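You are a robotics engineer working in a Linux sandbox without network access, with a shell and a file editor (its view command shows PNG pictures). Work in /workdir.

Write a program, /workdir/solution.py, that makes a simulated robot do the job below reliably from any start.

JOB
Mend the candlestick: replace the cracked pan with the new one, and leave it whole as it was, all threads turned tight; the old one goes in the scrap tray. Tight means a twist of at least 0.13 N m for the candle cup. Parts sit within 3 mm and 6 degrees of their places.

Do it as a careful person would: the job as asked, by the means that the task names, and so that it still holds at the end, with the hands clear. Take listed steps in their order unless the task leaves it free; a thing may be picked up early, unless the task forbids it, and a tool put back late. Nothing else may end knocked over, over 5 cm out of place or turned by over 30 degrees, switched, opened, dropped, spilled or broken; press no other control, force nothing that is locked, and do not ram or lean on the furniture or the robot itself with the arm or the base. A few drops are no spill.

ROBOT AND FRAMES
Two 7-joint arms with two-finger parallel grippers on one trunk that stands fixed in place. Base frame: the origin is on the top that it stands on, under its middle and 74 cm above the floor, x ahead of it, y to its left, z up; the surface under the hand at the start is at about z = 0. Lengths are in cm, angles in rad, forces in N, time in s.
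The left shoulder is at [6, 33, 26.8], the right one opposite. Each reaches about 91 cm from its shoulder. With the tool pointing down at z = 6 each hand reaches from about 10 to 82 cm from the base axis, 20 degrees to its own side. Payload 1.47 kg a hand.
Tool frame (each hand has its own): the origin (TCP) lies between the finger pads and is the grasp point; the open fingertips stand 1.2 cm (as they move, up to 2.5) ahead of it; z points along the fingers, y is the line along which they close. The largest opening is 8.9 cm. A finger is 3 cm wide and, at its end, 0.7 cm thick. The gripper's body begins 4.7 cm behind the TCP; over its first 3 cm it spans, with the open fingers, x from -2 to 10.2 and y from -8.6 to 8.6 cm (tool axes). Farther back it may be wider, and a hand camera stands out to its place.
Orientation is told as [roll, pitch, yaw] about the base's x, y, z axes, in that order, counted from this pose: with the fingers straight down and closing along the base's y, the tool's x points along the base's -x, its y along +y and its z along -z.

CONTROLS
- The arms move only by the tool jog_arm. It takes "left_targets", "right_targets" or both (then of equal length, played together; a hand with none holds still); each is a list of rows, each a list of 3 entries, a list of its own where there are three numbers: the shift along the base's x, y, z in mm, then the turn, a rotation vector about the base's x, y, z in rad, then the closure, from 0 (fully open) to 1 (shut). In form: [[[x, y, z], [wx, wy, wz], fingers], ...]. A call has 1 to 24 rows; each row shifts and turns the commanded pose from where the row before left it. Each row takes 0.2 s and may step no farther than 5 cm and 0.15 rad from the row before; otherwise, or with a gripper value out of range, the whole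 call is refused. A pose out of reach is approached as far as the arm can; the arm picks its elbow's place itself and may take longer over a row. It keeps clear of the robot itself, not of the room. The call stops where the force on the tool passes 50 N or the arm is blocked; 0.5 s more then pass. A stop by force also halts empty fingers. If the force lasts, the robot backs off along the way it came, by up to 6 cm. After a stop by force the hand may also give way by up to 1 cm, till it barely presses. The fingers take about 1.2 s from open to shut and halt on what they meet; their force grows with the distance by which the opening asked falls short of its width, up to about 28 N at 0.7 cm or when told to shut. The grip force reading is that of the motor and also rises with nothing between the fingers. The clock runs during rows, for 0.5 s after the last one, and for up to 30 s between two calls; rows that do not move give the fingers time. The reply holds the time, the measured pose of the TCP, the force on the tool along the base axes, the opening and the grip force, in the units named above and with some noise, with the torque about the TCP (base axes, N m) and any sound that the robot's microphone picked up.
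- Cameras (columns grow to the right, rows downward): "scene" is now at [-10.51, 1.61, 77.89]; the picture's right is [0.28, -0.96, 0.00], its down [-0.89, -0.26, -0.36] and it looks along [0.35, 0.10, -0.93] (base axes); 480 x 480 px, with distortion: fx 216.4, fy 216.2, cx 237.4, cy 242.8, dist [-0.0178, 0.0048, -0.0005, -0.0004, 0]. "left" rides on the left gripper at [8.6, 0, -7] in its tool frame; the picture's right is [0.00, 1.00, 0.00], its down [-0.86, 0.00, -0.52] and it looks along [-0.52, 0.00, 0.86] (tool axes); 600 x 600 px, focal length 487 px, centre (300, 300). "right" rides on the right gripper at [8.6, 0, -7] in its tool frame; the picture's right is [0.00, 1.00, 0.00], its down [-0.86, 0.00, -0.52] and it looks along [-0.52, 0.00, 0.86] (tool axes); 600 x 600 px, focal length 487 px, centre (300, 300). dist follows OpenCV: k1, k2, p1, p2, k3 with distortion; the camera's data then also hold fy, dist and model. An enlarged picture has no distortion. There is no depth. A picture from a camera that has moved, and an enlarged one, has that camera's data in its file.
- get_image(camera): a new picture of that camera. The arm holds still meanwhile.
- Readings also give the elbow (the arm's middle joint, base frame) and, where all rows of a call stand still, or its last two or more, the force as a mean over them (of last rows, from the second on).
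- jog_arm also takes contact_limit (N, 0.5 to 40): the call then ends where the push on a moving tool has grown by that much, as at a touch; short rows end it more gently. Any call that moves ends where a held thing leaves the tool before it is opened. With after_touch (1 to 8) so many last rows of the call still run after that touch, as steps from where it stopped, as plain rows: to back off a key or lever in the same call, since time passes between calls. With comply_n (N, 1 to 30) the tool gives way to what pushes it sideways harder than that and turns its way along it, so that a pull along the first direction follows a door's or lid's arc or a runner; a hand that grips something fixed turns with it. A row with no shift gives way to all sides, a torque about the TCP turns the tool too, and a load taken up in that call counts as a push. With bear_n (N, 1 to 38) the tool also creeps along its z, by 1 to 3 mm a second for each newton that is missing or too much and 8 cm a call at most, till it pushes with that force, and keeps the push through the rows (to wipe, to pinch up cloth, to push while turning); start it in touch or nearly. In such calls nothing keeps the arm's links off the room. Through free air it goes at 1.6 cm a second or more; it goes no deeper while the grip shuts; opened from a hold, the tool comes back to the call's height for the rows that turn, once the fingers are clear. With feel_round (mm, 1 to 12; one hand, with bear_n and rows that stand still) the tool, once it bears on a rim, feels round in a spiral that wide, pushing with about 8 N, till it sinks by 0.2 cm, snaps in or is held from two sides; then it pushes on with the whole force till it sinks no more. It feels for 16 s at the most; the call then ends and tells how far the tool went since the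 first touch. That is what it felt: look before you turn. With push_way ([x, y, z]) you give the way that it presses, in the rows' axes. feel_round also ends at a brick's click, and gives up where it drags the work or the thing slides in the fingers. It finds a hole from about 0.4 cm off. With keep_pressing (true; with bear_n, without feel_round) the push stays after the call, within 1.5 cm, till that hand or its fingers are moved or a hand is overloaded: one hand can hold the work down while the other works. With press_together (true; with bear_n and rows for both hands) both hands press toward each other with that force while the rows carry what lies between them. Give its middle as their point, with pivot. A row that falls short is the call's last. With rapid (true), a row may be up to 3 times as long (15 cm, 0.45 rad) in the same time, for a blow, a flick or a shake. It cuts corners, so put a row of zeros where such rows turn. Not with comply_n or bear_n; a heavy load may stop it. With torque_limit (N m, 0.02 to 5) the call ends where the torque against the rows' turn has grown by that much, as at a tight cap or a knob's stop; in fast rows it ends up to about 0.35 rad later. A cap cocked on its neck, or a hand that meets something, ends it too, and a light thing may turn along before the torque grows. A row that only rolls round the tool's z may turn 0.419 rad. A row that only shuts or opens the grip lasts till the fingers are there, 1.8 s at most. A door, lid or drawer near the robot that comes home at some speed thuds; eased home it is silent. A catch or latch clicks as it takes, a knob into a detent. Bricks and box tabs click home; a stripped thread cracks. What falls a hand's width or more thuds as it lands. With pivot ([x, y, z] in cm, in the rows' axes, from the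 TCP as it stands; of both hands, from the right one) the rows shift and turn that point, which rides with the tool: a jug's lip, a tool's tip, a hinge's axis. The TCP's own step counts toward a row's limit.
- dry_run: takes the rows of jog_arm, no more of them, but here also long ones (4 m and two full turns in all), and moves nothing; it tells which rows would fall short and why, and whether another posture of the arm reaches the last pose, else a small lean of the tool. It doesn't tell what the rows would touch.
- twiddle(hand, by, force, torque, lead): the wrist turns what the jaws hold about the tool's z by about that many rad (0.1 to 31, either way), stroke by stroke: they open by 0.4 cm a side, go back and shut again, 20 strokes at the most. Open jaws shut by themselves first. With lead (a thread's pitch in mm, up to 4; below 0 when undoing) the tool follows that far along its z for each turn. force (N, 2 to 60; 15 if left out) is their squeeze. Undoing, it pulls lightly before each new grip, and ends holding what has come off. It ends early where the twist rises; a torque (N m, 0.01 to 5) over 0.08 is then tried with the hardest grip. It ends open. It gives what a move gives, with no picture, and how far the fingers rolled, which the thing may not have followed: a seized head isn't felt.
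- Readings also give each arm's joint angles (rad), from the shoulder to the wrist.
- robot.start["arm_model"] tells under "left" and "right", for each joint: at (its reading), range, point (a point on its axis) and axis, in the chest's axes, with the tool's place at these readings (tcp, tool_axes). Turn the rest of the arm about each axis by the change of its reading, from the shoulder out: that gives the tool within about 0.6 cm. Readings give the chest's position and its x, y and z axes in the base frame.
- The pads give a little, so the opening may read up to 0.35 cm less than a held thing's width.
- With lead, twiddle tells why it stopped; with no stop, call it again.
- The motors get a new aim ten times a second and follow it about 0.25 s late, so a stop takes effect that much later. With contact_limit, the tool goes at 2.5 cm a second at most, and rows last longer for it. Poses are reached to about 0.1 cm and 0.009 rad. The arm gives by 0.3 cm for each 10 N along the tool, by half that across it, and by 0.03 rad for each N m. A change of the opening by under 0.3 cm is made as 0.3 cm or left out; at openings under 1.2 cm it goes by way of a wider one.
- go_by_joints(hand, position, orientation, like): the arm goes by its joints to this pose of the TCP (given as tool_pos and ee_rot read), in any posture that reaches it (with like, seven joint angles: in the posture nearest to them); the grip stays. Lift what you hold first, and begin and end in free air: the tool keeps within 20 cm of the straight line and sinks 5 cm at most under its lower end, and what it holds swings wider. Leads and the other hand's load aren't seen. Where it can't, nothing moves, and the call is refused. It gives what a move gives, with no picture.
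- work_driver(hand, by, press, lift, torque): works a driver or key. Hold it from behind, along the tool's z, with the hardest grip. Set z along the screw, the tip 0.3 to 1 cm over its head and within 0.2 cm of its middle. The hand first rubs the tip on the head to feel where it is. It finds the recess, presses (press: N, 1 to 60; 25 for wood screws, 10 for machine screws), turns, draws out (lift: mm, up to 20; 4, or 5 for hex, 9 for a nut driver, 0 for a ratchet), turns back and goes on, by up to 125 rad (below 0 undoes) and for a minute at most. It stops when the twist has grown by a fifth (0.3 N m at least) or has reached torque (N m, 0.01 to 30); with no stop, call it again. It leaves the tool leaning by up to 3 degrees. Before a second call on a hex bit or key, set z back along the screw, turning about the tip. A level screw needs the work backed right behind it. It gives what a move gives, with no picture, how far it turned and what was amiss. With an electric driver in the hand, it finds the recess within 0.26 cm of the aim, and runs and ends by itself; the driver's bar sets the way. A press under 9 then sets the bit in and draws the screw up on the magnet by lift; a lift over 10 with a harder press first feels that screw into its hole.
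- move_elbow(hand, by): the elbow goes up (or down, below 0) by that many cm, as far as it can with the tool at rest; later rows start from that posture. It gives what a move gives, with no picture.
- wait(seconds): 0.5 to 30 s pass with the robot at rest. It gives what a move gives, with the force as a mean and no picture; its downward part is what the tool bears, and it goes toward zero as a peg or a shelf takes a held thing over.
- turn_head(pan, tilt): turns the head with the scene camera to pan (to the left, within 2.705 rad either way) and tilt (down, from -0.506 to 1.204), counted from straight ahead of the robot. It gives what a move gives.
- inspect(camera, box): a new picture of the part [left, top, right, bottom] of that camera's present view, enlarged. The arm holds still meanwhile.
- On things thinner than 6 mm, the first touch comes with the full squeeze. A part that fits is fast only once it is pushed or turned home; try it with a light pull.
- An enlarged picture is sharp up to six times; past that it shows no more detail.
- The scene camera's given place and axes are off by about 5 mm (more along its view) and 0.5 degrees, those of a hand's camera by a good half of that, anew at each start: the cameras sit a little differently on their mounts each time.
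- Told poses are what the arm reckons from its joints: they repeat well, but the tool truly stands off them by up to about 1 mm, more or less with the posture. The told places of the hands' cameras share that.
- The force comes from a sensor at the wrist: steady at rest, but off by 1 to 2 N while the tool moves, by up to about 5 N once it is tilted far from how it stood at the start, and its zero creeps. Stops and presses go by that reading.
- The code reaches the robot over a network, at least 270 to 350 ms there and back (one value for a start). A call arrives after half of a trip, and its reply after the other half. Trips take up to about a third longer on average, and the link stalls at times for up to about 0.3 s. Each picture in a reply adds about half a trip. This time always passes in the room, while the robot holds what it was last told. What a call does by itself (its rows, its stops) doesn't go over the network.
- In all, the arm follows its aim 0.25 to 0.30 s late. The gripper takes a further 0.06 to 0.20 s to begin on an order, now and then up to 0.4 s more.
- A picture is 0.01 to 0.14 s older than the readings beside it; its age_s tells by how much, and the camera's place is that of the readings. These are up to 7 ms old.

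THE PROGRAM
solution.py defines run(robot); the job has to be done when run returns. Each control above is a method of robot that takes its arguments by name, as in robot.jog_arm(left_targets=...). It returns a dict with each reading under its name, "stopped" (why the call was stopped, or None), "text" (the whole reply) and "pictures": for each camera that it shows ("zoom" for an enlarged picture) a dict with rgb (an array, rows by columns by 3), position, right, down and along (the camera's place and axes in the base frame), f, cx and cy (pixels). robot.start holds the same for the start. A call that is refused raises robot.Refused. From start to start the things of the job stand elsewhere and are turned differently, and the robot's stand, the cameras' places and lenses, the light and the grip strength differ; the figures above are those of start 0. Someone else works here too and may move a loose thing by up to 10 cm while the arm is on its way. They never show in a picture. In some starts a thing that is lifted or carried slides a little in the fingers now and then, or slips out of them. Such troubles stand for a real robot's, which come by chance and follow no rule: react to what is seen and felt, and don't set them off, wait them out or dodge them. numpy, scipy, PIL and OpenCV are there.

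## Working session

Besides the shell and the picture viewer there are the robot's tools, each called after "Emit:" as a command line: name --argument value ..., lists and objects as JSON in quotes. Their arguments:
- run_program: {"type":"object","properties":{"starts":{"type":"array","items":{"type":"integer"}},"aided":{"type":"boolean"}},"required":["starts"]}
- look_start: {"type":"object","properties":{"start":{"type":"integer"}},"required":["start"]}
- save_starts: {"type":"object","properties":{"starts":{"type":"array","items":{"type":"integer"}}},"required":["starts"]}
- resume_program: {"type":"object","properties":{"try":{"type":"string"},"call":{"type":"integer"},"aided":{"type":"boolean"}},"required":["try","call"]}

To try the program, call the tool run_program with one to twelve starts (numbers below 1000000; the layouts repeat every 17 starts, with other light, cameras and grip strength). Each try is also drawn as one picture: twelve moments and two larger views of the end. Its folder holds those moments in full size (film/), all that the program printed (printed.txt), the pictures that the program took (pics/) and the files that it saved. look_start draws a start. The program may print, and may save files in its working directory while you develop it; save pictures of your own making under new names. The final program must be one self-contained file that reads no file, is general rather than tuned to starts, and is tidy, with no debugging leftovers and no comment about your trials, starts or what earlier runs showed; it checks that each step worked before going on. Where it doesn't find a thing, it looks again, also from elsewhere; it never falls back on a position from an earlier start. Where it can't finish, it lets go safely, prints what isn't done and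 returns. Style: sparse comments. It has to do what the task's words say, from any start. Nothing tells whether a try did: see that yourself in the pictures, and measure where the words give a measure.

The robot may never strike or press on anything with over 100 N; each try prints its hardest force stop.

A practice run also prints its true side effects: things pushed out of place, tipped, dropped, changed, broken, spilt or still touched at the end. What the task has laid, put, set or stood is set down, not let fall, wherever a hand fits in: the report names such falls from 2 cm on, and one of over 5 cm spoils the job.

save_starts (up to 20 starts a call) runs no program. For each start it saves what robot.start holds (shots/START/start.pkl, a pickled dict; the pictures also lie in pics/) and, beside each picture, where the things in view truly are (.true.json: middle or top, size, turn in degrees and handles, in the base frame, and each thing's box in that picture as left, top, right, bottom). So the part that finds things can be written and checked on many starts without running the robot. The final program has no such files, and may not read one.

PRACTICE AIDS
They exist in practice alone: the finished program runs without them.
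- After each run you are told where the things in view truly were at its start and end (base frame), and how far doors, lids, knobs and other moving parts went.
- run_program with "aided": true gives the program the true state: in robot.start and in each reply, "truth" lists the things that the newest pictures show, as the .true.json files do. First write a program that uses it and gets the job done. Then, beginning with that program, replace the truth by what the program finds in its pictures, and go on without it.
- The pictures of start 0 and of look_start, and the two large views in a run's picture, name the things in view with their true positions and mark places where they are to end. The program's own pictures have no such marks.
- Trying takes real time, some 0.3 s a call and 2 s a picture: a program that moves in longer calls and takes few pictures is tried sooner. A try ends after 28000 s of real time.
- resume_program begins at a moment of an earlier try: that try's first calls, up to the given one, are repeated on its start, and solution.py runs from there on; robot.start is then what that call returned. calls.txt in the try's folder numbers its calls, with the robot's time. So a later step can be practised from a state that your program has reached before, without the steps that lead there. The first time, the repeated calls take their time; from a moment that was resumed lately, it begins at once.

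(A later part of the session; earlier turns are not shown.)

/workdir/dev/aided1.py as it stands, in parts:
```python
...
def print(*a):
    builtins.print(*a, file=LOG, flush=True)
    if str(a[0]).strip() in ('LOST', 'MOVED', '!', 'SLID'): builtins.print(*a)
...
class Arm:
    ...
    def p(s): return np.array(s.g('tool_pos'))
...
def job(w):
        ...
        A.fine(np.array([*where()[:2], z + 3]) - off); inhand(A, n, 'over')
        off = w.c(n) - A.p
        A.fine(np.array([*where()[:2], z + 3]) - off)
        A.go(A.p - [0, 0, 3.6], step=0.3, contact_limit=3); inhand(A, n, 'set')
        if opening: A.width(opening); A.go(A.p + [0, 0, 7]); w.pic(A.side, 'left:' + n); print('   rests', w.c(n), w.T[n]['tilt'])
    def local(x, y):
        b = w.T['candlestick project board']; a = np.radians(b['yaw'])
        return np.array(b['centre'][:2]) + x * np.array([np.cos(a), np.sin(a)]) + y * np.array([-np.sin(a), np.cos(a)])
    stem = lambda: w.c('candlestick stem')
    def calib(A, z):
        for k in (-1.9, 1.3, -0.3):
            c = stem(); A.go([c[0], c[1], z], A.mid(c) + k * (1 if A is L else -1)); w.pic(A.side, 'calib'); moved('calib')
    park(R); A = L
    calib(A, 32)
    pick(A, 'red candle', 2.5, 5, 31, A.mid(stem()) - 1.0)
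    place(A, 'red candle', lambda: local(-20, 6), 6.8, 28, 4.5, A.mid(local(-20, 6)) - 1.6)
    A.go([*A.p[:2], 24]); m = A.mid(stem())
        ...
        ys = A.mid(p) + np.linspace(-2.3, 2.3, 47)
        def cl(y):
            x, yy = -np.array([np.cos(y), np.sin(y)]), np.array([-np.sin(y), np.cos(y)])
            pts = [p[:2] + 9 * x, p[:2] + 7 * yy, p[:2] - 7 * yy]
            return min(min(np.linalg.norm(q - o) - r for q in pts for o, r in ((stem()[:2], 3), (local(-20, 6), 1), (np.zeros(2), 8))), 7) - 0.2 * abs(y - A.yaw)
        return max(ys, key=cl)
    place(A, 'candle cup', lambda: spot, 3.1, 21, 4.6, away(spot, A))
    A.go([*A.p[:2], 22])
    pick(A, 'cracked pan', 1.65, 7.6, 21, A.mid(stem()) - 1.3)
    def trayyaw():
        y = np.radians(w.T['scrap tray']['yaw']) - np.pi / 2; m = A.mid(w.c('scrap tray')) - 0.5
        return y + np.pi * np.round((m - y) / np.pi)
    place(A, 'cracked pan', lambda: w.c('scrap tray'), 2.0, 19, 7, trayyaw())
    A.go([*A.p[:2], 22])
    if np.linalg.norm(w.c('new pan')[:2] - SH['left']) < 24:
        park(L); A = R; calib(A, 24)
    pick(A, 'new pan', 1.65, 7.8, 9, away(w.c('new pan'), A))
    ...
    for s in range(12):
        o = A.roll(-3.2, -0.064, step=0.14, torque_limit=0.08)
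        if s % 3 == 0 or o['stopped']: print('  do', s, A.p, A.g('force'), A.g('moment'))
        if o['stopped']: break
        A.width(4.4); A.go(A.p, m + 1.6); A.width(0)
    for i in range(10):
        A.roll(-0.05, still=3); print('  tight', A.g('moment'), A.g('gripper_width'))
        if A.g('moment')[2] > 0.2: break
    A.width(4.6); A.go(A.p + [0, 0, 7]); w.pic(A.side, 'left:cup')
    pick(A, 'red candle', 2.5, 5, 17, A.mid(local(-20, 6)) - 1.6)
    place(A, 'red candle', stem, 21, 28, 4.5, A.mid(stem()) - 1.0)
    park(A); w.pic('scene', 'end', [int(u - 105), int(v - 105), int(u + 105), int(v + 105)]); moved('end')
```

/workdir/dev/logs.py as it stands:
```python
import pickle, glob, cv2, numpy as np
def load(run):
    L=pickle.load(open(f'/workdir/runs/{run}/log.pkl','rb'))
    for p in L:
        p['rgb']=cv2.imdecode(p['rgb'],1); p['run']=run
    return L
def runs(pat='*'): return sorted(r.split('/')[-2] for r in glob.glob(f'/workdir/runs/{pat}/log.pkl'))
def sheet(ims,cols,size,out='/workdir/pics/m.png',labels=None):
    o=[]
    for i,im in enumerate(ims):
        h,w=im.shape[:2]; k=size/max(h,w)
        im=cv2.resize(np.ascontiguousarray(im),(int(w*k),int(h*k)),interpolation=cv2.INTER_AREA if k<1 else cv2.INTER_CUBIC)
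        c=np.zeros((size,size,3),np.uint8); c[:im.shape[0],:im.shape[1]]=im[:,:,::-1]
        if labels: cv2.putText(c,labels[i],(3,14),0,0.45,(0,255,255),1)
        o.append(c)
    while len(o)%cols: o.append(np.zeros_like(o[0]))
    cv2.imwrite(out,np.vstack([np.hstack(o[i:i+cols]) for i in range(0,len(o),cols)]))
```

View /workdir/pics/m.png

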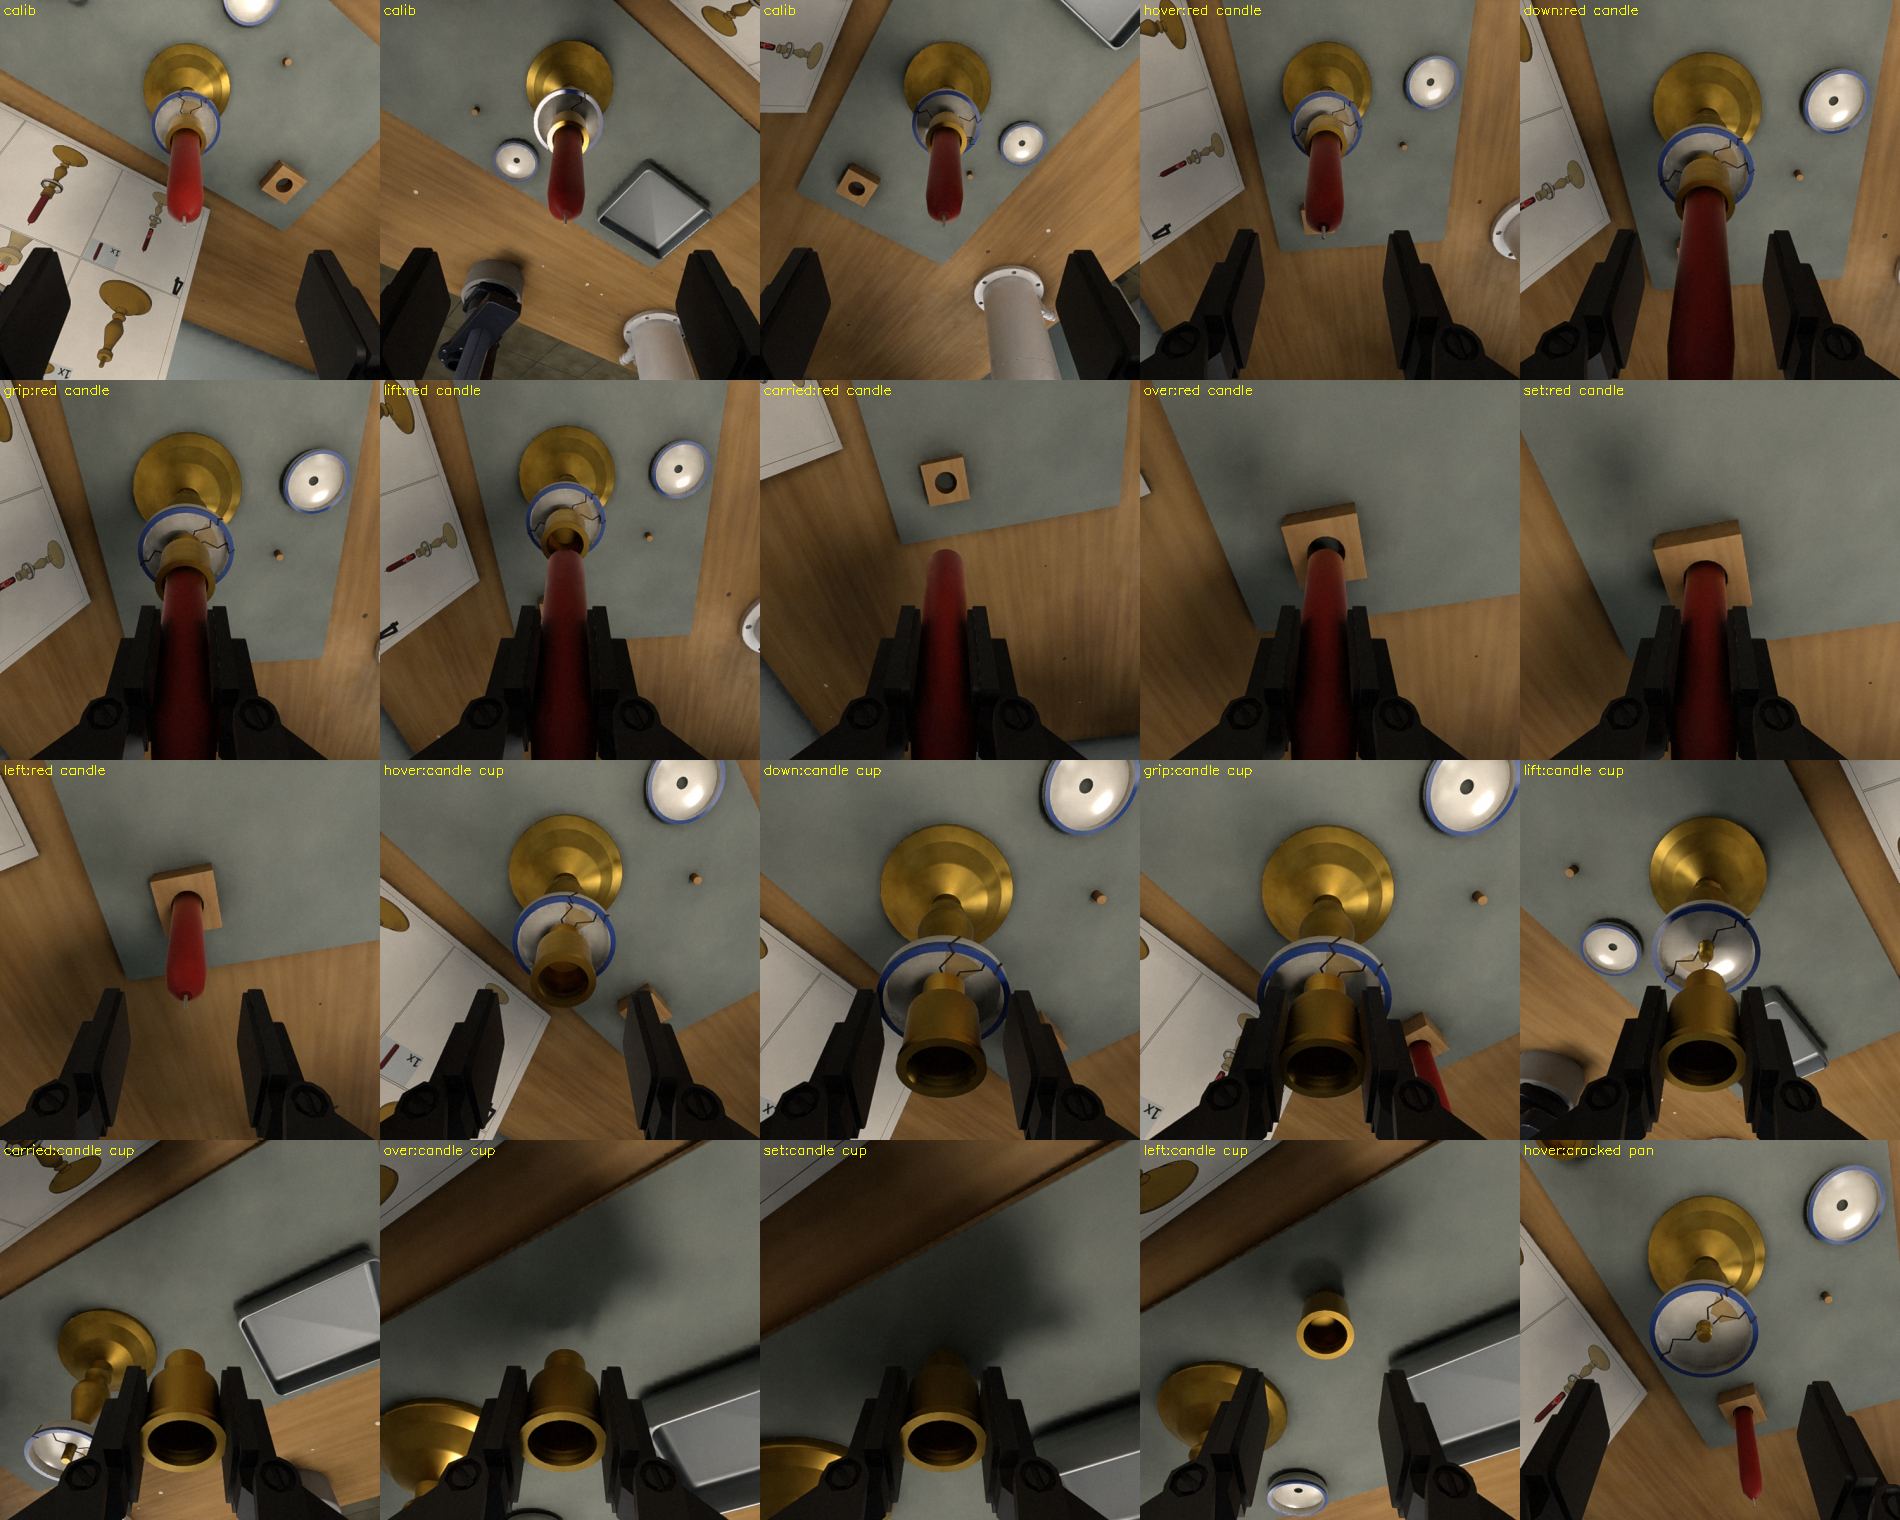

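View /workdir/pics/m2.png

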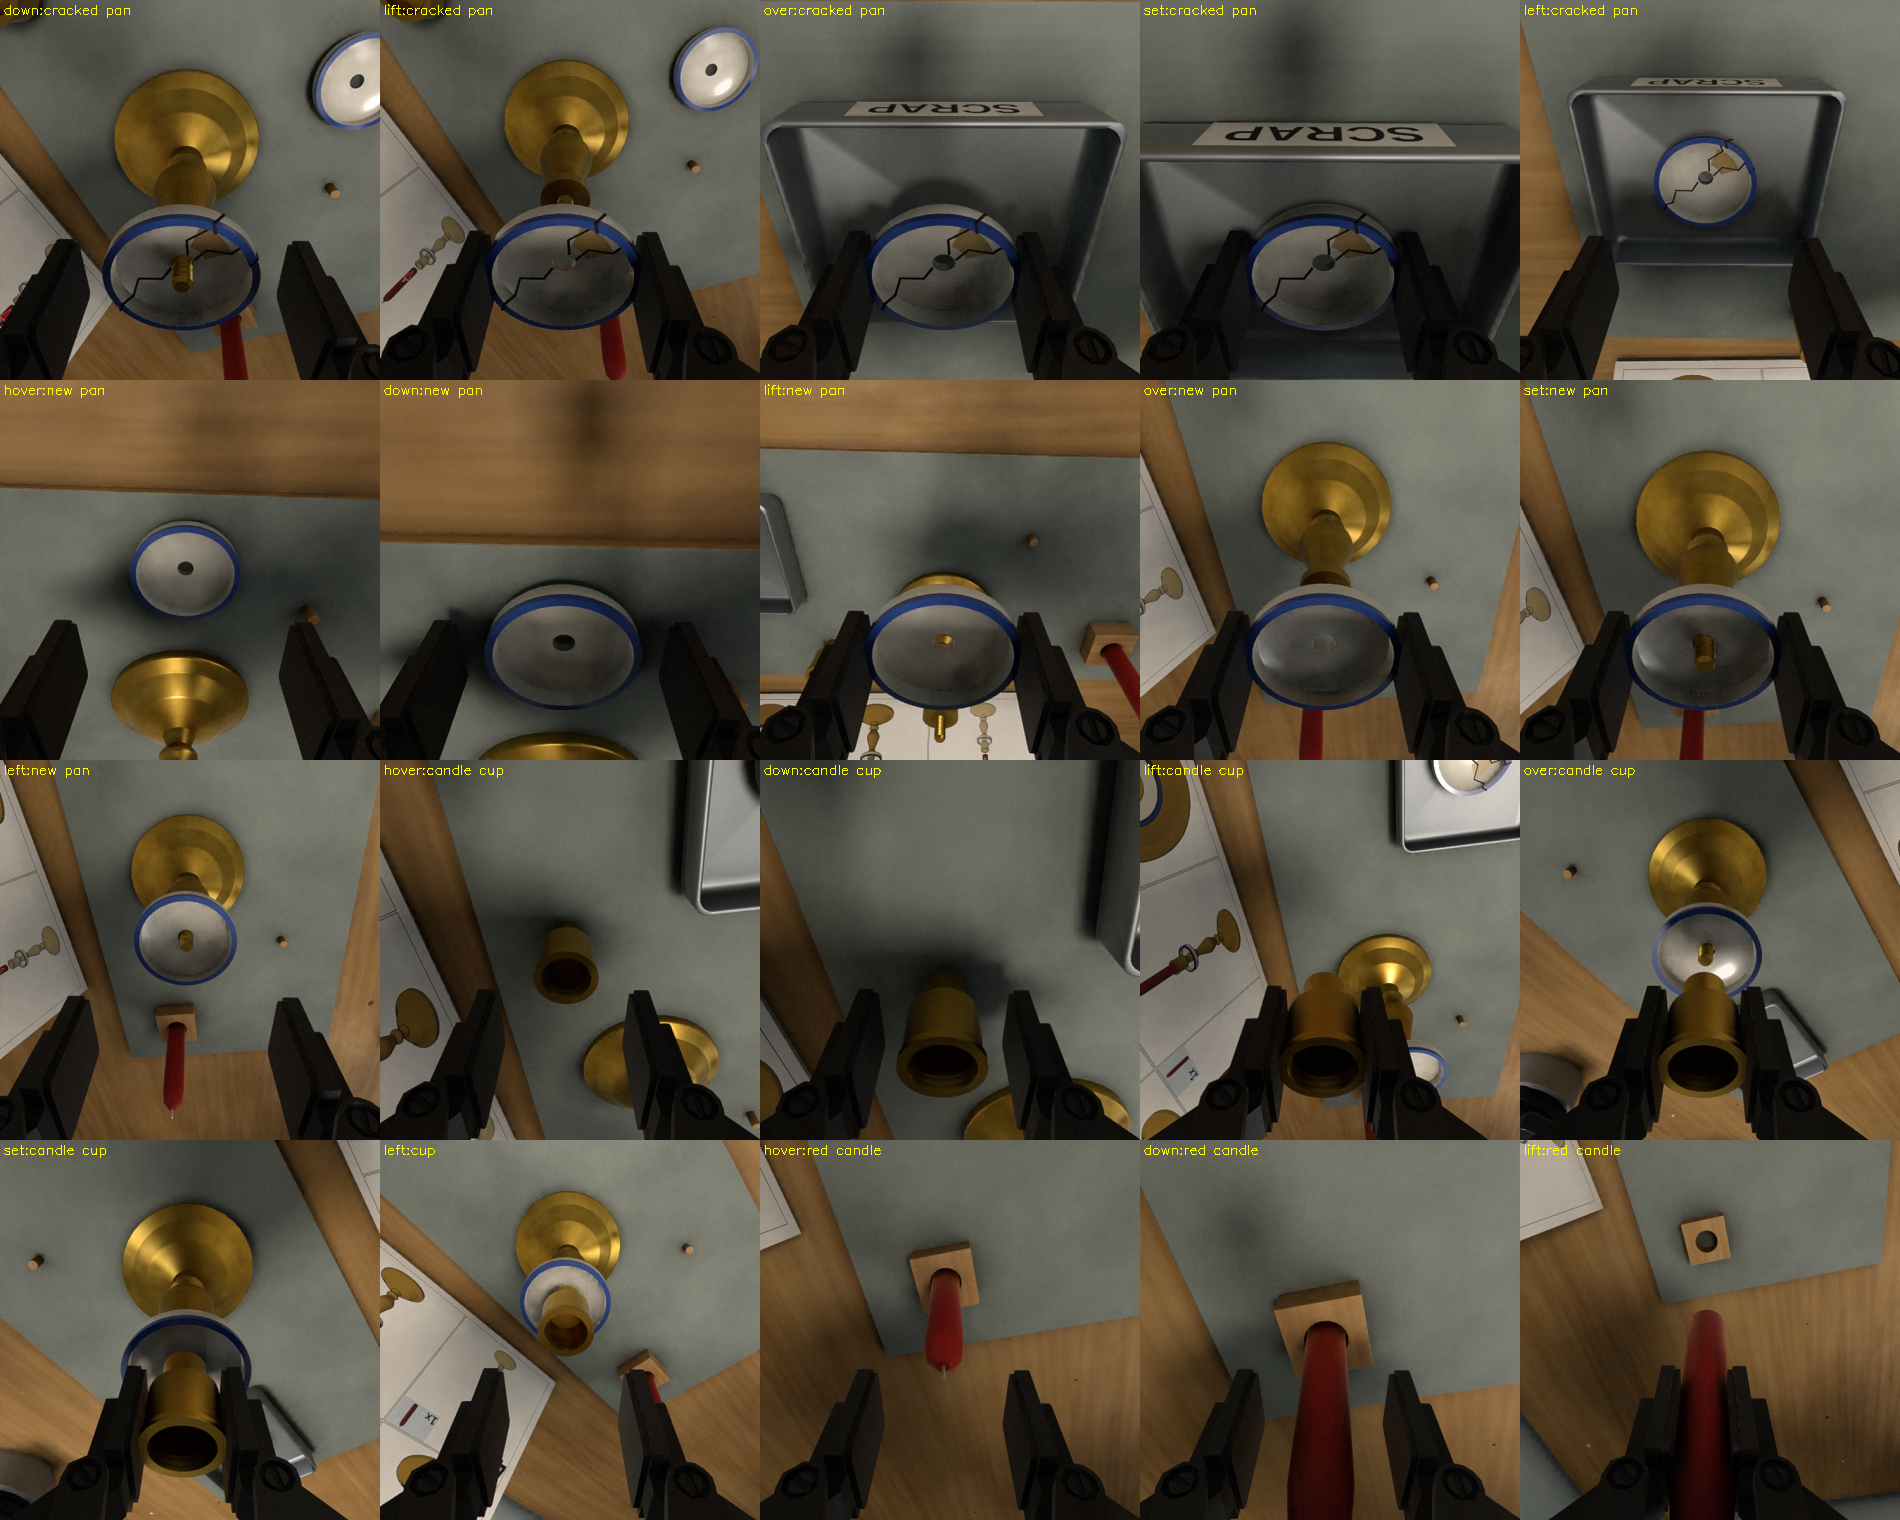

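```bash
cd /workdir; cat > /tmp/a.py <<'E'
import sys; sys.path.insert(0,'dev')
from logs import *
L=load('012_start5')
def g(t,i=0): return [p for p in L if p['tag']==t][i]['rgb']
def br(im): return (255*(im/255.)**0.6).astype(np.uint8)
ims=[br(g('down:candle cup')[250:560,140:450]),br(g('over:candle cup',1)[220:530,140:450]),br(g('left:new pan')[70:380,140:450]),br(g('over:new pan')[270:560,145:435]),br(g('carried:red candle')[100:410,140:450]),br(g('calib',0)[50:360,140:450])]
sheet(ims,3,600)
E
python3 /tmp/a.py
```

```text
(no output)
```

View /workdir/pics/m.png

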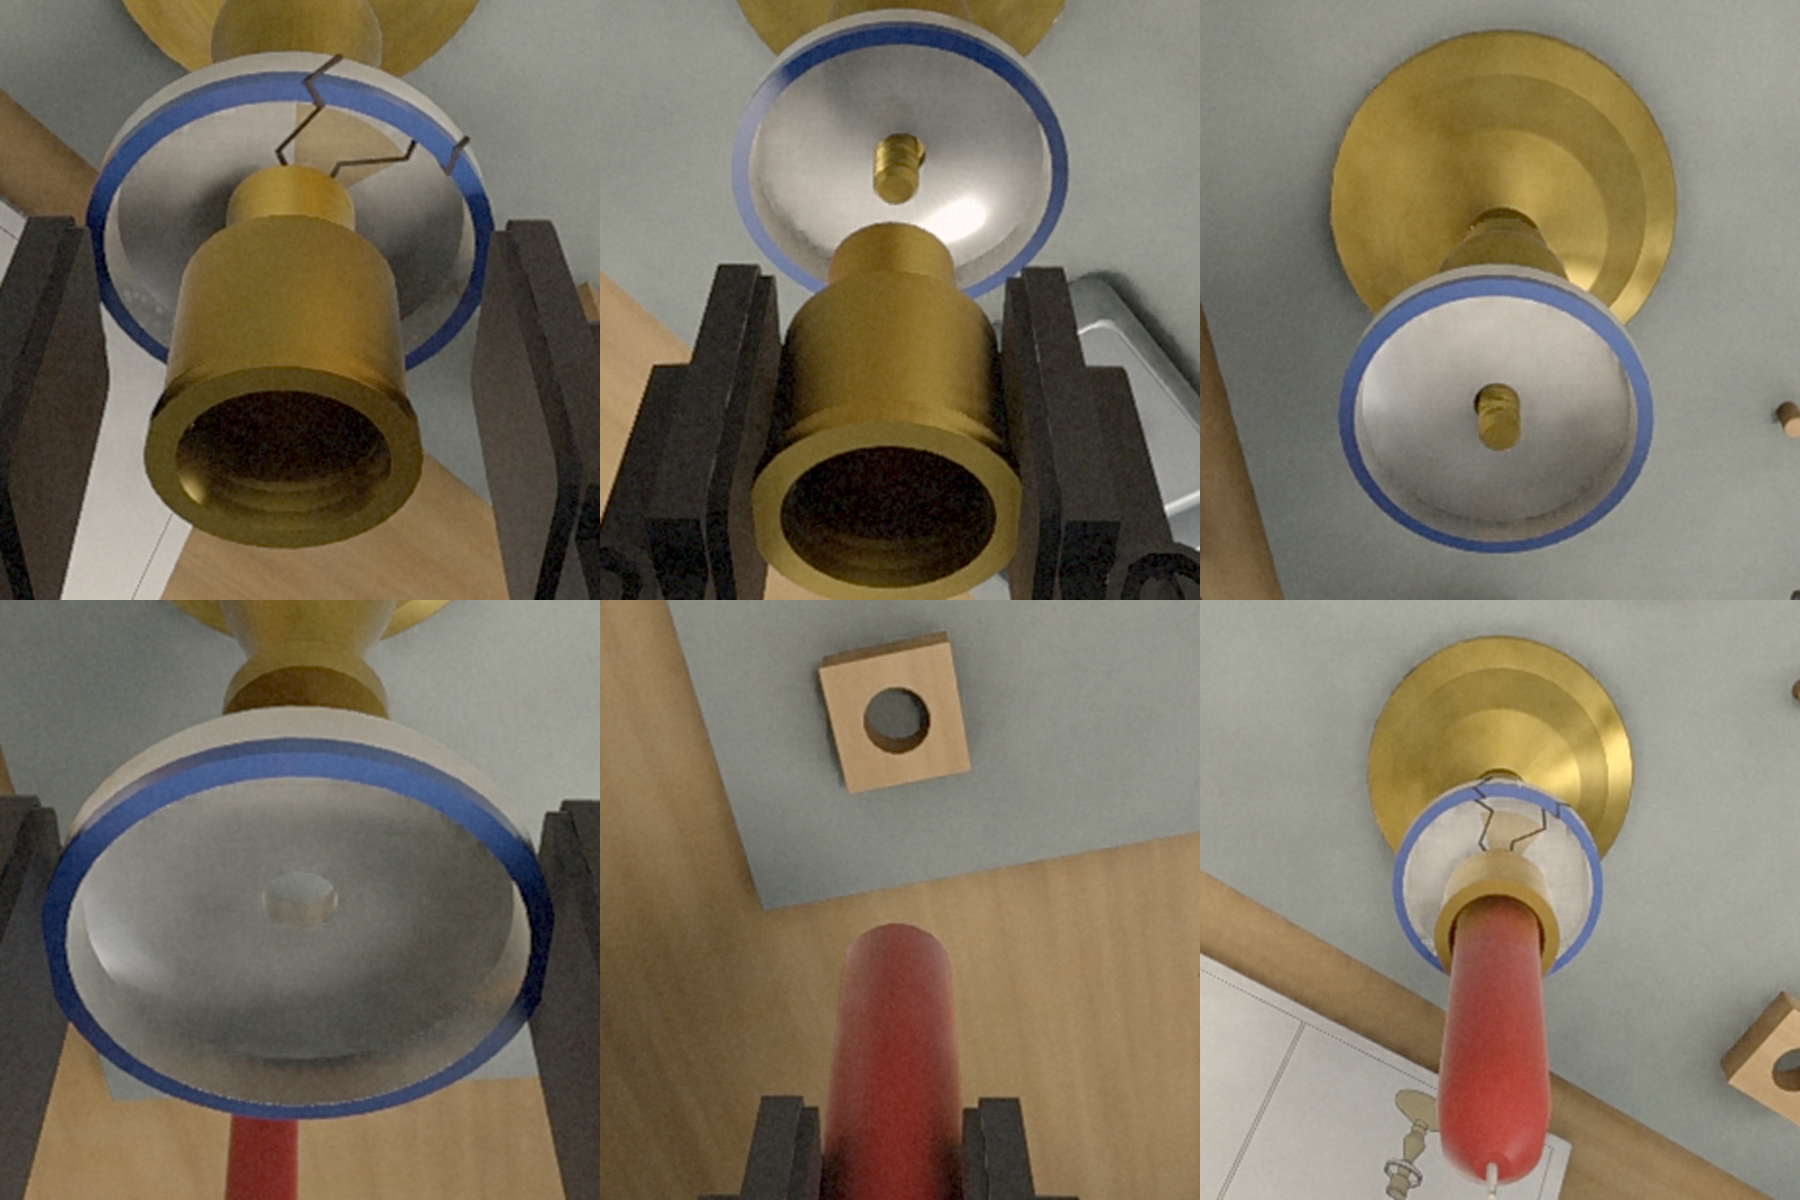

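```bash
mkdir -p /workdir/dev/src; cd /workdir; cat > dev/v1.py <<'E'
import cv2
import numpy as np
from scipy.spatial.transform import Rotation

UP = np.array([0.0, 0.0, 1.0])
LIGHT = np.array([1, 1, 1]) / 3
YELLOW = np.array([0.5, 0.5, -1.0])
RED = np.array([1.0, -1.0, 0.0])

def unit(v):
    return v / np.maximum(np.linalg.norm(v, axis=-1, keepdims=True), 1e-9)

def turn(vector):
    return Rotation.from_rotvec(vector).as_matrix()

class Pose:
    def __init__(self, p, R=np.eye(3)):
        self.p, self.R = np.array(p, float), R
    def __call__(self, points):
        return self.p + np.asarray(points, float) @ self.R.T
    def __matmul__(self, other):
        return Pose(self(other.p), self.R @ other.R)
    def inverse(self):
        return Pose(-self.R.T @ self.p, self.R.T)
    def moved(self, step):
        return Pose(self.p + step[:3], turn(step[3:]) @ self.R)

class View:
    def __init__(self, picture, mount=None):
        axes = np.array([picture[k] for k in ('right', 'down', 'along')], float).T
        self.told = Pose(picture['position'], Rotation.from_matrix(axes).as_matrix())
        self.mount = mount if mount is not None else np.zeros(6)
        self.f, self.centre = picture['f'], np.array([picture['cx'], picture['cy']])
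        self.rgb = picture['rgb']
        self.log = np.log(cv2.GaussianBlur(self.rgb.astype(np.float32), (0, 0), 0.9) + 6)
    @property
    def camera(self):
        return self.told @ Pose(self.mount[:3], turn(self.mount[3:]))
    def project(self, points):
        q = self.camera.inverse()(points)
        return self.centre + self.f * q[..., :2] / np.maximum(q[..., 2:], 0.5)
    def colours(self, points):
        uv = (self.project(points) - OFF).astype(np.float32)
        return cv2.remap(self.log, uv, None, cv2.INTER_LINEAR, borderValue=(np.nan,) * 3)
OFF = 0.0

def arc(r, z, colour, eye, lo=0, hi=180, n=72, tag=''):
    a = (np.arange(n) + 0.5) * 360 / n - 180
    a = np.radians(a[(abs(a) >= lo) & (abs(a) <= hi)]) + np.arctan2(eye[1], eye[0])
    out = np.stack([np.cos(a), np.sin(a), 0 * a], 1)
    return [(r * o + z * UP, np.cross(UP, o), o, colour, tag) for o in out]

def outline(profile, colour, eye, step=0.15, tag=''):
    rho, az = np.hypot(eye[0], eye[1]), np.arctan2(eye[1], eye[0])
    profile = np.array(profile, float)
    along = np.diff(profile, axis=0)
    normals = unit(np.stack([along[:, 1], -along[:, 0]], 1))
    found = []
    def facing(i, a):
        return normals[i, 0] * (rho * np.cos(a) - profile[i, 0]) + normals[i, 1] * (eye[2] - profile[i, 1]) > 0
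    for i, (r, z) in enumerate(profile[:-1]):
        if i and np.cross(np.r_[along[i - 1], 0], np.r_[along[i], 0])[2] > 0:
            a = np.linspace(-np.pi, np.pi, int(min(2 * np.pi * r / step, 90)), endpoint=False)
            mean = normals[i - 1] + normals[i]
            for b in a[facing(i - 1, a) != facing(i, a)] + az:
                o = np.array([np.cos(b), np.sin(b), 0])
                found.append((r * o + z * UP, np.cross(UP, o), mean[0] * o + mean[1] * UP, colour, tag + 'v%d' % i))
        if abs(normals[i, 0]) > 0.05:
            c = (r - normals[i, 1] / normals[i, 0] * (eye[2] - z)) / max(rho, 1e-6)
            n = int(np.linalg.norm(along[i]) / step / 1.5)
            for b in (az + np.arccos(c), az - np.arccos(c)) if abs(c) < 1 else ():
                o = np.array([np.cos(b), np.sin(b), 0])
                t = along[i, 0] * o + along[i, 1] * UP
                found += [(r * o + z * UP + t * (k + 0.5) / n, t, normals[i, 0] * o + normals[i, 1] * UP, colour, tag + 's%d' % i) for k in range(n)]
    return found

def hidden(points, eye, profile, margin=0.0):
    profile = np.array(profile, float)
    q = points[:, None] + unit(eye - points)[:, None] * np.arange(0.3, 28, 0.15)[:, None]
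    r = np.interp(q[..., 2], profile[:, 1] + np.arange(len(profile)) * 1e-6, profile[:, 0], -9, -9)
    return (np.hypot(q[..., 0], q[..., 1]) < r + margin).any(1)

def samples(view, shape, pose, cover=()):
    cam = view.camera
    eye = pose.inverse()(cam.p)
    S = shape(eye)
    P, T, O, W = (np.array([s[k] for s in S]) for k in range(4))
    tags = np.array([s[4] for s in S])
    P, T, O = pose(P), T @ pose.R.T, O @ pose.R.T
    N = unit(np.cross(T, P - cam.p))
    N *= np.sign(np.sum(N * O, 1, keepdims=True))
    keep = np.ones(len(P), bool)
    for profile, place, margin in cover:
        place = (place or pose).inverse()
        keep &= ~hidden(place(P), place(cam.p), profile, margin)
    return P[keep], N[keep], W[keep], tags[keep]

def edges(view, P, N, W, reach):
    pixel = np.linalg.norm(P - view.camera.p, axis=1) / view.f
    s = np.arange(-reach - 1.5, reach + 1.6, 0.5)
    c = view.colours(P[:, None] + (pixel[:, None] * s)[..., None] * N[:, None])
    slope = np.einsum('msk,mk->ms', c[:, 4:] - c[:, :-4], W)
    seen = ~np.isnan(slope).any(1)
    slope = np.nan_to_num(slope)
    s = s[2:-2]
    i = np.argmax((slope * (1 - 0.3 * (s / reach) ** 2))[:, 1:-1], 1) + 1
    m = np.arange(len(P))
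    a, b, d = slope[m, i - 1], slope[m, i], slope[m, i + 1]
    peak = (b >= a) & (b >= d) & seen
    offset = s[i] + 0.25 * (a - d) / np.minimum(a - 2 * b + d, -1e-6) * peak
    return offset, b * peak, pixel, seen
E
cat > /tmp/a.py <<'E'
import sys; sys.path.insert(0,'dev')
from logs import *
L=load('012_start5')
def g(t,i=0): return [p for p in L if p['tag']==t][i]['rgb']
ims=[]
L2=load('013_start20'); L3=load('012_start11')
for LL,t,i in ((L,'over:candle cup',1),(L,'calib',1),(L2,'hover:candle cup',0),(L3,'carried:red candle',0),(L3,'over:candle cup',1)):
    im=[p for p in LL if p['tag']==t][i]['rgb']
    l=np.log(cv2.GaussianBlur(im.astype(np.float32),(0,0),0.9)+6)
    ims.append(im)
    for w,k in (([.5,.5,-1],90),([1,-1,0],200)):
        c=np.clip(100+k*(l@np.array(w,np.float32)),0,255).astype(np.uint8); ims.append(np.dstack([c]*3))
ims=[ims[3*i+j] for j in range(3) for i in range(5)]
sheet(ims,5,380)
E
python3 /tmp/a.py
```

```text
(no output)
```

View /workdir/pics/m.png

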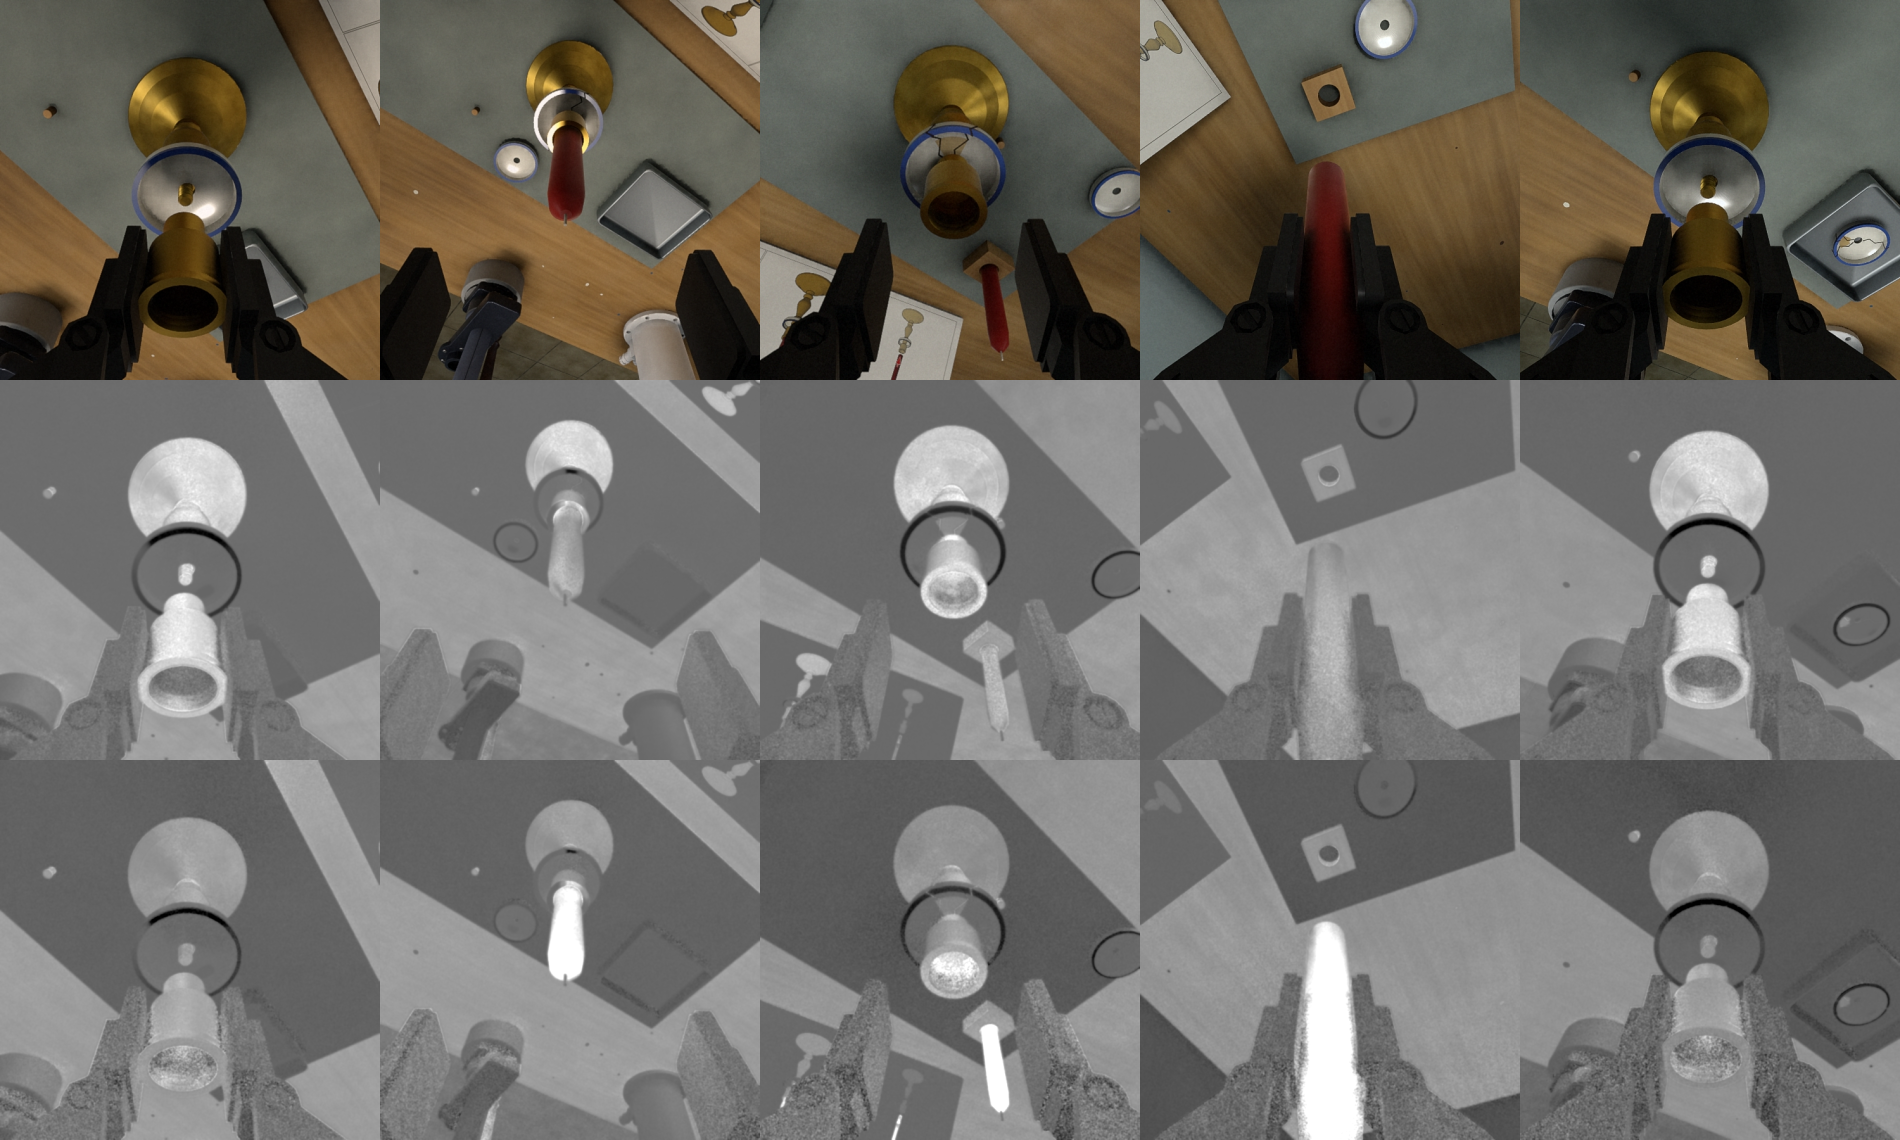

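```bash
cd /workdir; cat > dev/geomfit.py <<'E'
import sys; sys.path.insert(0,'dev')
from logs import *
import v1
from v1 import *
YEL=np.array([0,1.,-1]); BLUE=np.array([-.7,-.3,1.])
G=dict(foot_r=5.2,foot_h=0.3,rim_in=2.6,rim_out=2.9,band=0.2,bore=1.1,lip=1.5,lip_h=0.2,body=1.35,body_z=-2.8,neck=0.8,neck_z=-4.4,neck_top=-3.2,stud=0.4,stud_z=14.3,stud_tip=0.3,stud_ch=0.1)
def cup_prof(G): return [(0,G['neck_z']),(G['neck'],G['neck_z']),(G['neck'],G['neck_top']),(G['body'],G['body_z']),(G['body'],-G['lip_h']-0.15),(G['lip'],-G['lip_h']),(G['lip'],0),(0,0)]
def foot(G): return lambda eye: outline([(0,.9),(G['foot_r'],.9),(G['foot_r'],.9+G['foot_h']),(0,.9+G['foot_h']+1)],YEL,eye,0.3,'foot')
def pan(G): return lambda eye: arc(G['rim_in'],0,BLUE,eye,0,80,tag='in_near')+arc(G['rim_in'],0,BLUE,eye,100,180,tag='in_far')+arc(G['rim_out'],0,-BLUE,eye,100,180,tag='out_far')+arc(G['rim_out'],-G['band'],-BLUE,eye,0,70,tag='out_near')
def cup(G): return lambda eye: outline(cup_prof(G),YEL,eye,0.12,'cup')+arc(G['bore'],0,LIGHT,eye,0,90,48,tag='bore_near')+arc(G['bore'],0,LIGHT,eye,90,180,48,tag='bore_far')
def stud(G): return lambda eye: outline([(G['stud'],13.3),(G['stud'],G['stud_z']-G['stud_ch']),(G['stud_tip'],G['stud_z']),(0,G['stud_z'])],YEL,eye,0.06,'stud')
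PANS=[(1.2,-1.4),(2.9,-0.8),(2.9,0)]
CANDLE=[(1,15),(1,26.5)]
def problem(run):
    L=load(run); obs=[]; objs={}
    def obj(key,p,sig):
        if key not in objs: objs[key]=[Pose(p),np.array(sig,float)]
        return key
    seen={}
    for p in L:
        if p['cam']!='left': continue
        t=p['tag']; k=seen[t]=seen.get(t,-1)+1
        T=p['T']; st=T['candlestick stem']['centre']
        if T['candlestick stem']['tilt']>0.5: continue
        ph=None
        if t in('calib','hover:red candle','down:red candle') and (k<3 if t=='calib' else 'left:red candle' not in seen): ph=('A',1,1,0)
        elif t in('hover:candle cup','down:candle cup') and 'left:candle cup' not in seen: ph=('B',1,0,0)
        elif t in('hover:cracked pan','down:cracked pan'): ph=('C',0,0,1)
        elif t=='left:new pan': ph=('D',0,0,1)
        elif t=='left:cup' and abs(T['candle cup']['centre'][2]-15.3)<0.15: ph=('E',1,0,0)
        if not ph: continue
        v=View(p); pn='cracked pan' if ph[0] in 'ABC' else 'new pan'
        if abs(T[pn]['centre'][2]-13.4)>0.15 or T[pn]['tilt']>1: continue
        s=obj('s'+ph[0],[st[0],st[1],0],[.2,.2,1e-4,1e-4,1e-4,1e-4]); pp=obj('p'+ph[0],[*T[pn]['centre'][:2],14.05],[.2,.2,1e-4,.003,.003,1e-4])
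        c=obj('c'+ph[0],[st[0],st[1],17.5],[.2,.2,1e-4,.003,.003,1e-4]) if ph[1] else None
        cover=[(PANS,pp,0.1)]+([(cup_prof(G),c,0.05)] if c else [])+([(CANDLE,s,0.1)] if ph[2] else [])
        obs.append((v,foot,s,cover+[([(1.5,3),(1.5,12)],s,0)],t))
        obs.append((v,pan,pp,cover[1:],t))
        if c and not ph[2]: obs.append((v,cup,c,[(cup_prof(G),c,-0.03)],t))
        if ph[3]: obs.append((v,stud,s,[],t))
    return obs,objs
def solve(obs,objs,mount,reaches=(12,8,4,3,2)):
    keys=list(objs); n=6+6*len(keys)
    sig=np.r_[[.3]*3,[.006]*3,np.concatenate([objs[k][1] for k in keys])]
    tot=np.zeros(n); tot[:6]=mount
    for reach in reaches:
        J=[];b=[];w=[];tags=[];ex=[]
        for v,sh,k,cover,t in obs:
            v.mount=tot[:6]; pose=objs[k][0]
            P,N,W,tg=samples(v,sh(G),pose,[(a,objs[c][0],m) for a,c,m in cover])
            o,s,px,seen=edges(v,P,N,W,reach)
            j=np.zeros((len(P),n)); i=6+6*keys.index(k); cam=v.camera
            j[:,i:i+6]=np.c_[N,np.cross(P-pose.p,N)]
            j[:,:6]=-np.c_[N@cam.R,np.cross(P-cam.p,N)@cam.R]
            J.append(j/px[:,None]); b.append(o); w.append(np.clip((s-0.08)/0.2,0,1)); tags+=list(tg)
            rad=P-pose.p; rad[:,2]=0
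            ex.append(np.c_[np.sum(unit(rad)*N,1)/px,N[:,2]/px,px])
        J,b,w=np.vstack(J),np.concatenate(b),np.concatenate(w); x=np.zeros(n)
        for sc in (reach/2,reach/3,max(reach/5,0.5),max(reach/5,0.5)):
            r=b-J@x; ww=w/(1+(r/sc)**2)**2*0.5
            x=np.linalg.solve(J.T@(J*ww[:,None])+np.diag(sig**-2.),J.T@(ww*b)-tot/sig**2)
        tot=tot+x
        for i,k in enumerate(keys): objs[k][0]=objs[k][0].moved(x[6+6*i:12+6*i])
    return tot[:6],b-J@x,w,np.array(tags),np.vstack(ex)
if __name__=='__main__':
    R=[];
    for run in runs('01[23]*')[:14]:
        obs,objs=problem(run); m,r,w,tags,ex=solve(obs,objs,np.zeros(6))
        print(run,np.round(m[:3],2),np.round(np.degrees(m[3:]),2),'med',np.round(np.median(abs(r[w>.5])),2),' '.join(k+str(np.round((o[0].p-objs['s'+k[1]][0].p)[:2],2)) for k,o in objs.items() if k in('cB','pB','cE')))
        R.append((r,w,tags,ex))
    r,w,tags,ex=(np.concatenate([x[i] for x in R]) for i in range(4))
    for t in sorted(set(tags)):
        m=(tags==t)&(w>.5)
        if m.sum()<20: continue
        A=ex[m,:2]; sol=np.linalg.lstsq(np.vstack([A,np.eye(2)*20]),np.r_[r[m],0,0],rcond=None)[0]
        print('%10s n%5d ok%.2f med %.2f mad %.2f  cm %.3f  dr,dz'%(t,(tags==t).sum(),m.sum()/(tags==t).sum(),np.median(r[m]),np.median(abs(r[m]-np.median(r[m]))),np.median(r[m]*ex[m,2])),np.round(sol,3))
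E
time python3 dev/geomfit.py
```

```text
012_start1 [0.01 0.16 0.5 ] [-0.1  -0.06 -0.04] med 0.37 pB[ 0.11 -0.08] cB[-0.01 -0.02]
012_start10 [0.21 0.28 0.25] [0.13 0.13 0.04] med 0.37 pB[-0.19 -0.06] cB[0.04 0.4 ] cE[0.1  0.31]
012_start11 [0.1  0.23 0.07] [-0.29  0.06  0.01] med 0.4 pB[0.1  0.03] cB[0.29 0.41] cE[0.34 0.31]
012_start12 [ 0.12 -0.02  0.24] [0.23 0.31 0.15] med 0.34 pB[0.06 0.04] cB[-0.01  0.09] cE[0.03 0.02]
012_start13 [-0.14  0.05 -0.04] [0.29 0.03 0.05] med 0.32 pB[-0.07  0.12] cB[ 0.07 -0.13]
012_start14 [-0.06  0.03 -0.31] [ 0.03 -0.24 -0.14] med 0.32 pB[-0.02  0.03] cB[0.4  0.01] cE[-0.08 -0.13]
012_start2 [ 0.11  0.08 -0.56] [-0.08  0.15  0.07] med 0.3 pB[0.06 0.04] cB[0.2  0.44]
012_start5 [ 0.2  -0.12 -0.04] [-0.04  0.11  0.01] med 0.4 pB[0.03 0.06] cB[-0.07 -0.02] cE[-0.1   0.16]
012_start6 [-0.02 -0.05  0.45] [ 0.31 -0.08 -0.05] med 0.37 pB[0.21 0.03] cB[-0.17 -0.26] cE[0.13 0.02]
012_start7 [ 0.1  -0.05  0.26] [-0.14  0.43  0.23] med 0.36 pB[-0.08 -0.03] cB[-0.17 -0.02] cE[-0.1   0.08]
012_start8 [0.18 0.06 0.28] [ 0.07  0.02 -0.03] med 0.36 pB[-0.03 -0.05] cB[-0.04  0.37] cE[-0.14  0.02]
012_start9 [0.11 0.2  0.09] [ 0.21  0.04 -0.  ] med 0.34 pB[-0.05 -0.05] cB[0.22 0.38] cE[ 0.01 -0.06]
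013_start15 [-0.28  0.07  0.03] [-0.07  0.07  0.11] med 0.31 pB[0.05 0.13] cB[ 0.39 -0.04] cE[-0.11  0.11]
013_start16 [-0.08  0.05  0.62] [-0.21  0.15  0.11] med 0.33 pB[0.05 0.05] cB[-0.03 -0.02] cE[0.01 0.12]
  bore_far n  936 ok0.39 med 0.08 mad 0.41  cm 0.003  dr,dz [ 0.01  -0.008]
 bore_near n  936 ok0.32 med 0.12 mad 0.52  cm 0.003  dr,dz [ 0.007 -0.004]
     cupv1 n  628 ok0.06 med -0.56 mad 0.61  cm -0.021  dr,dz [-0.037 -0.032]
     cupv3 n 1209 ok0.04 med -0.09 mad 0.92  cm -0.004  dr,dz [0.011 0.055]
     cupv5 n 1279 ok0.09 med -0.22 mad 0.52  cm -0.006  dr,dz [-0.002  0.013]
     cupv6 n 1677 ok0.03 med -0.22 mad 0.63  cm -0.006  dr,dz [-0.003 -0.008]
    in_far n 2758 ok0.66 med 0.37 mad 0.31  cm 0.015  dr,dz [ 0.026 -0.016]
   in_near n 4608 ok0.75 med 0.05 mad 0.19  cm 0.002  dr,dz [0.005 0.01 ]
   out_far n 3064 ok0.55 med -0.35 mad 0.32  cm -0.014  dr,dz [-0.006 -0.028]
  out_near n 4032 ok0.39 med -0.26 mad 0.53  cm -0.009  dr,dz [-0.014 -0.009]
    studs0 n  700 ok0.05 med -0.57 mad 0.42  cm -0.018  dr,dz [-0.019 -0.   ]
    studv1 n  654 ok0.05 med -1.26 mad 0.85  cm -0.042  dr,dz [-0.028 -0.073]
real	0m18.876s
user	0m22.866s
sys	0m0.490s
```

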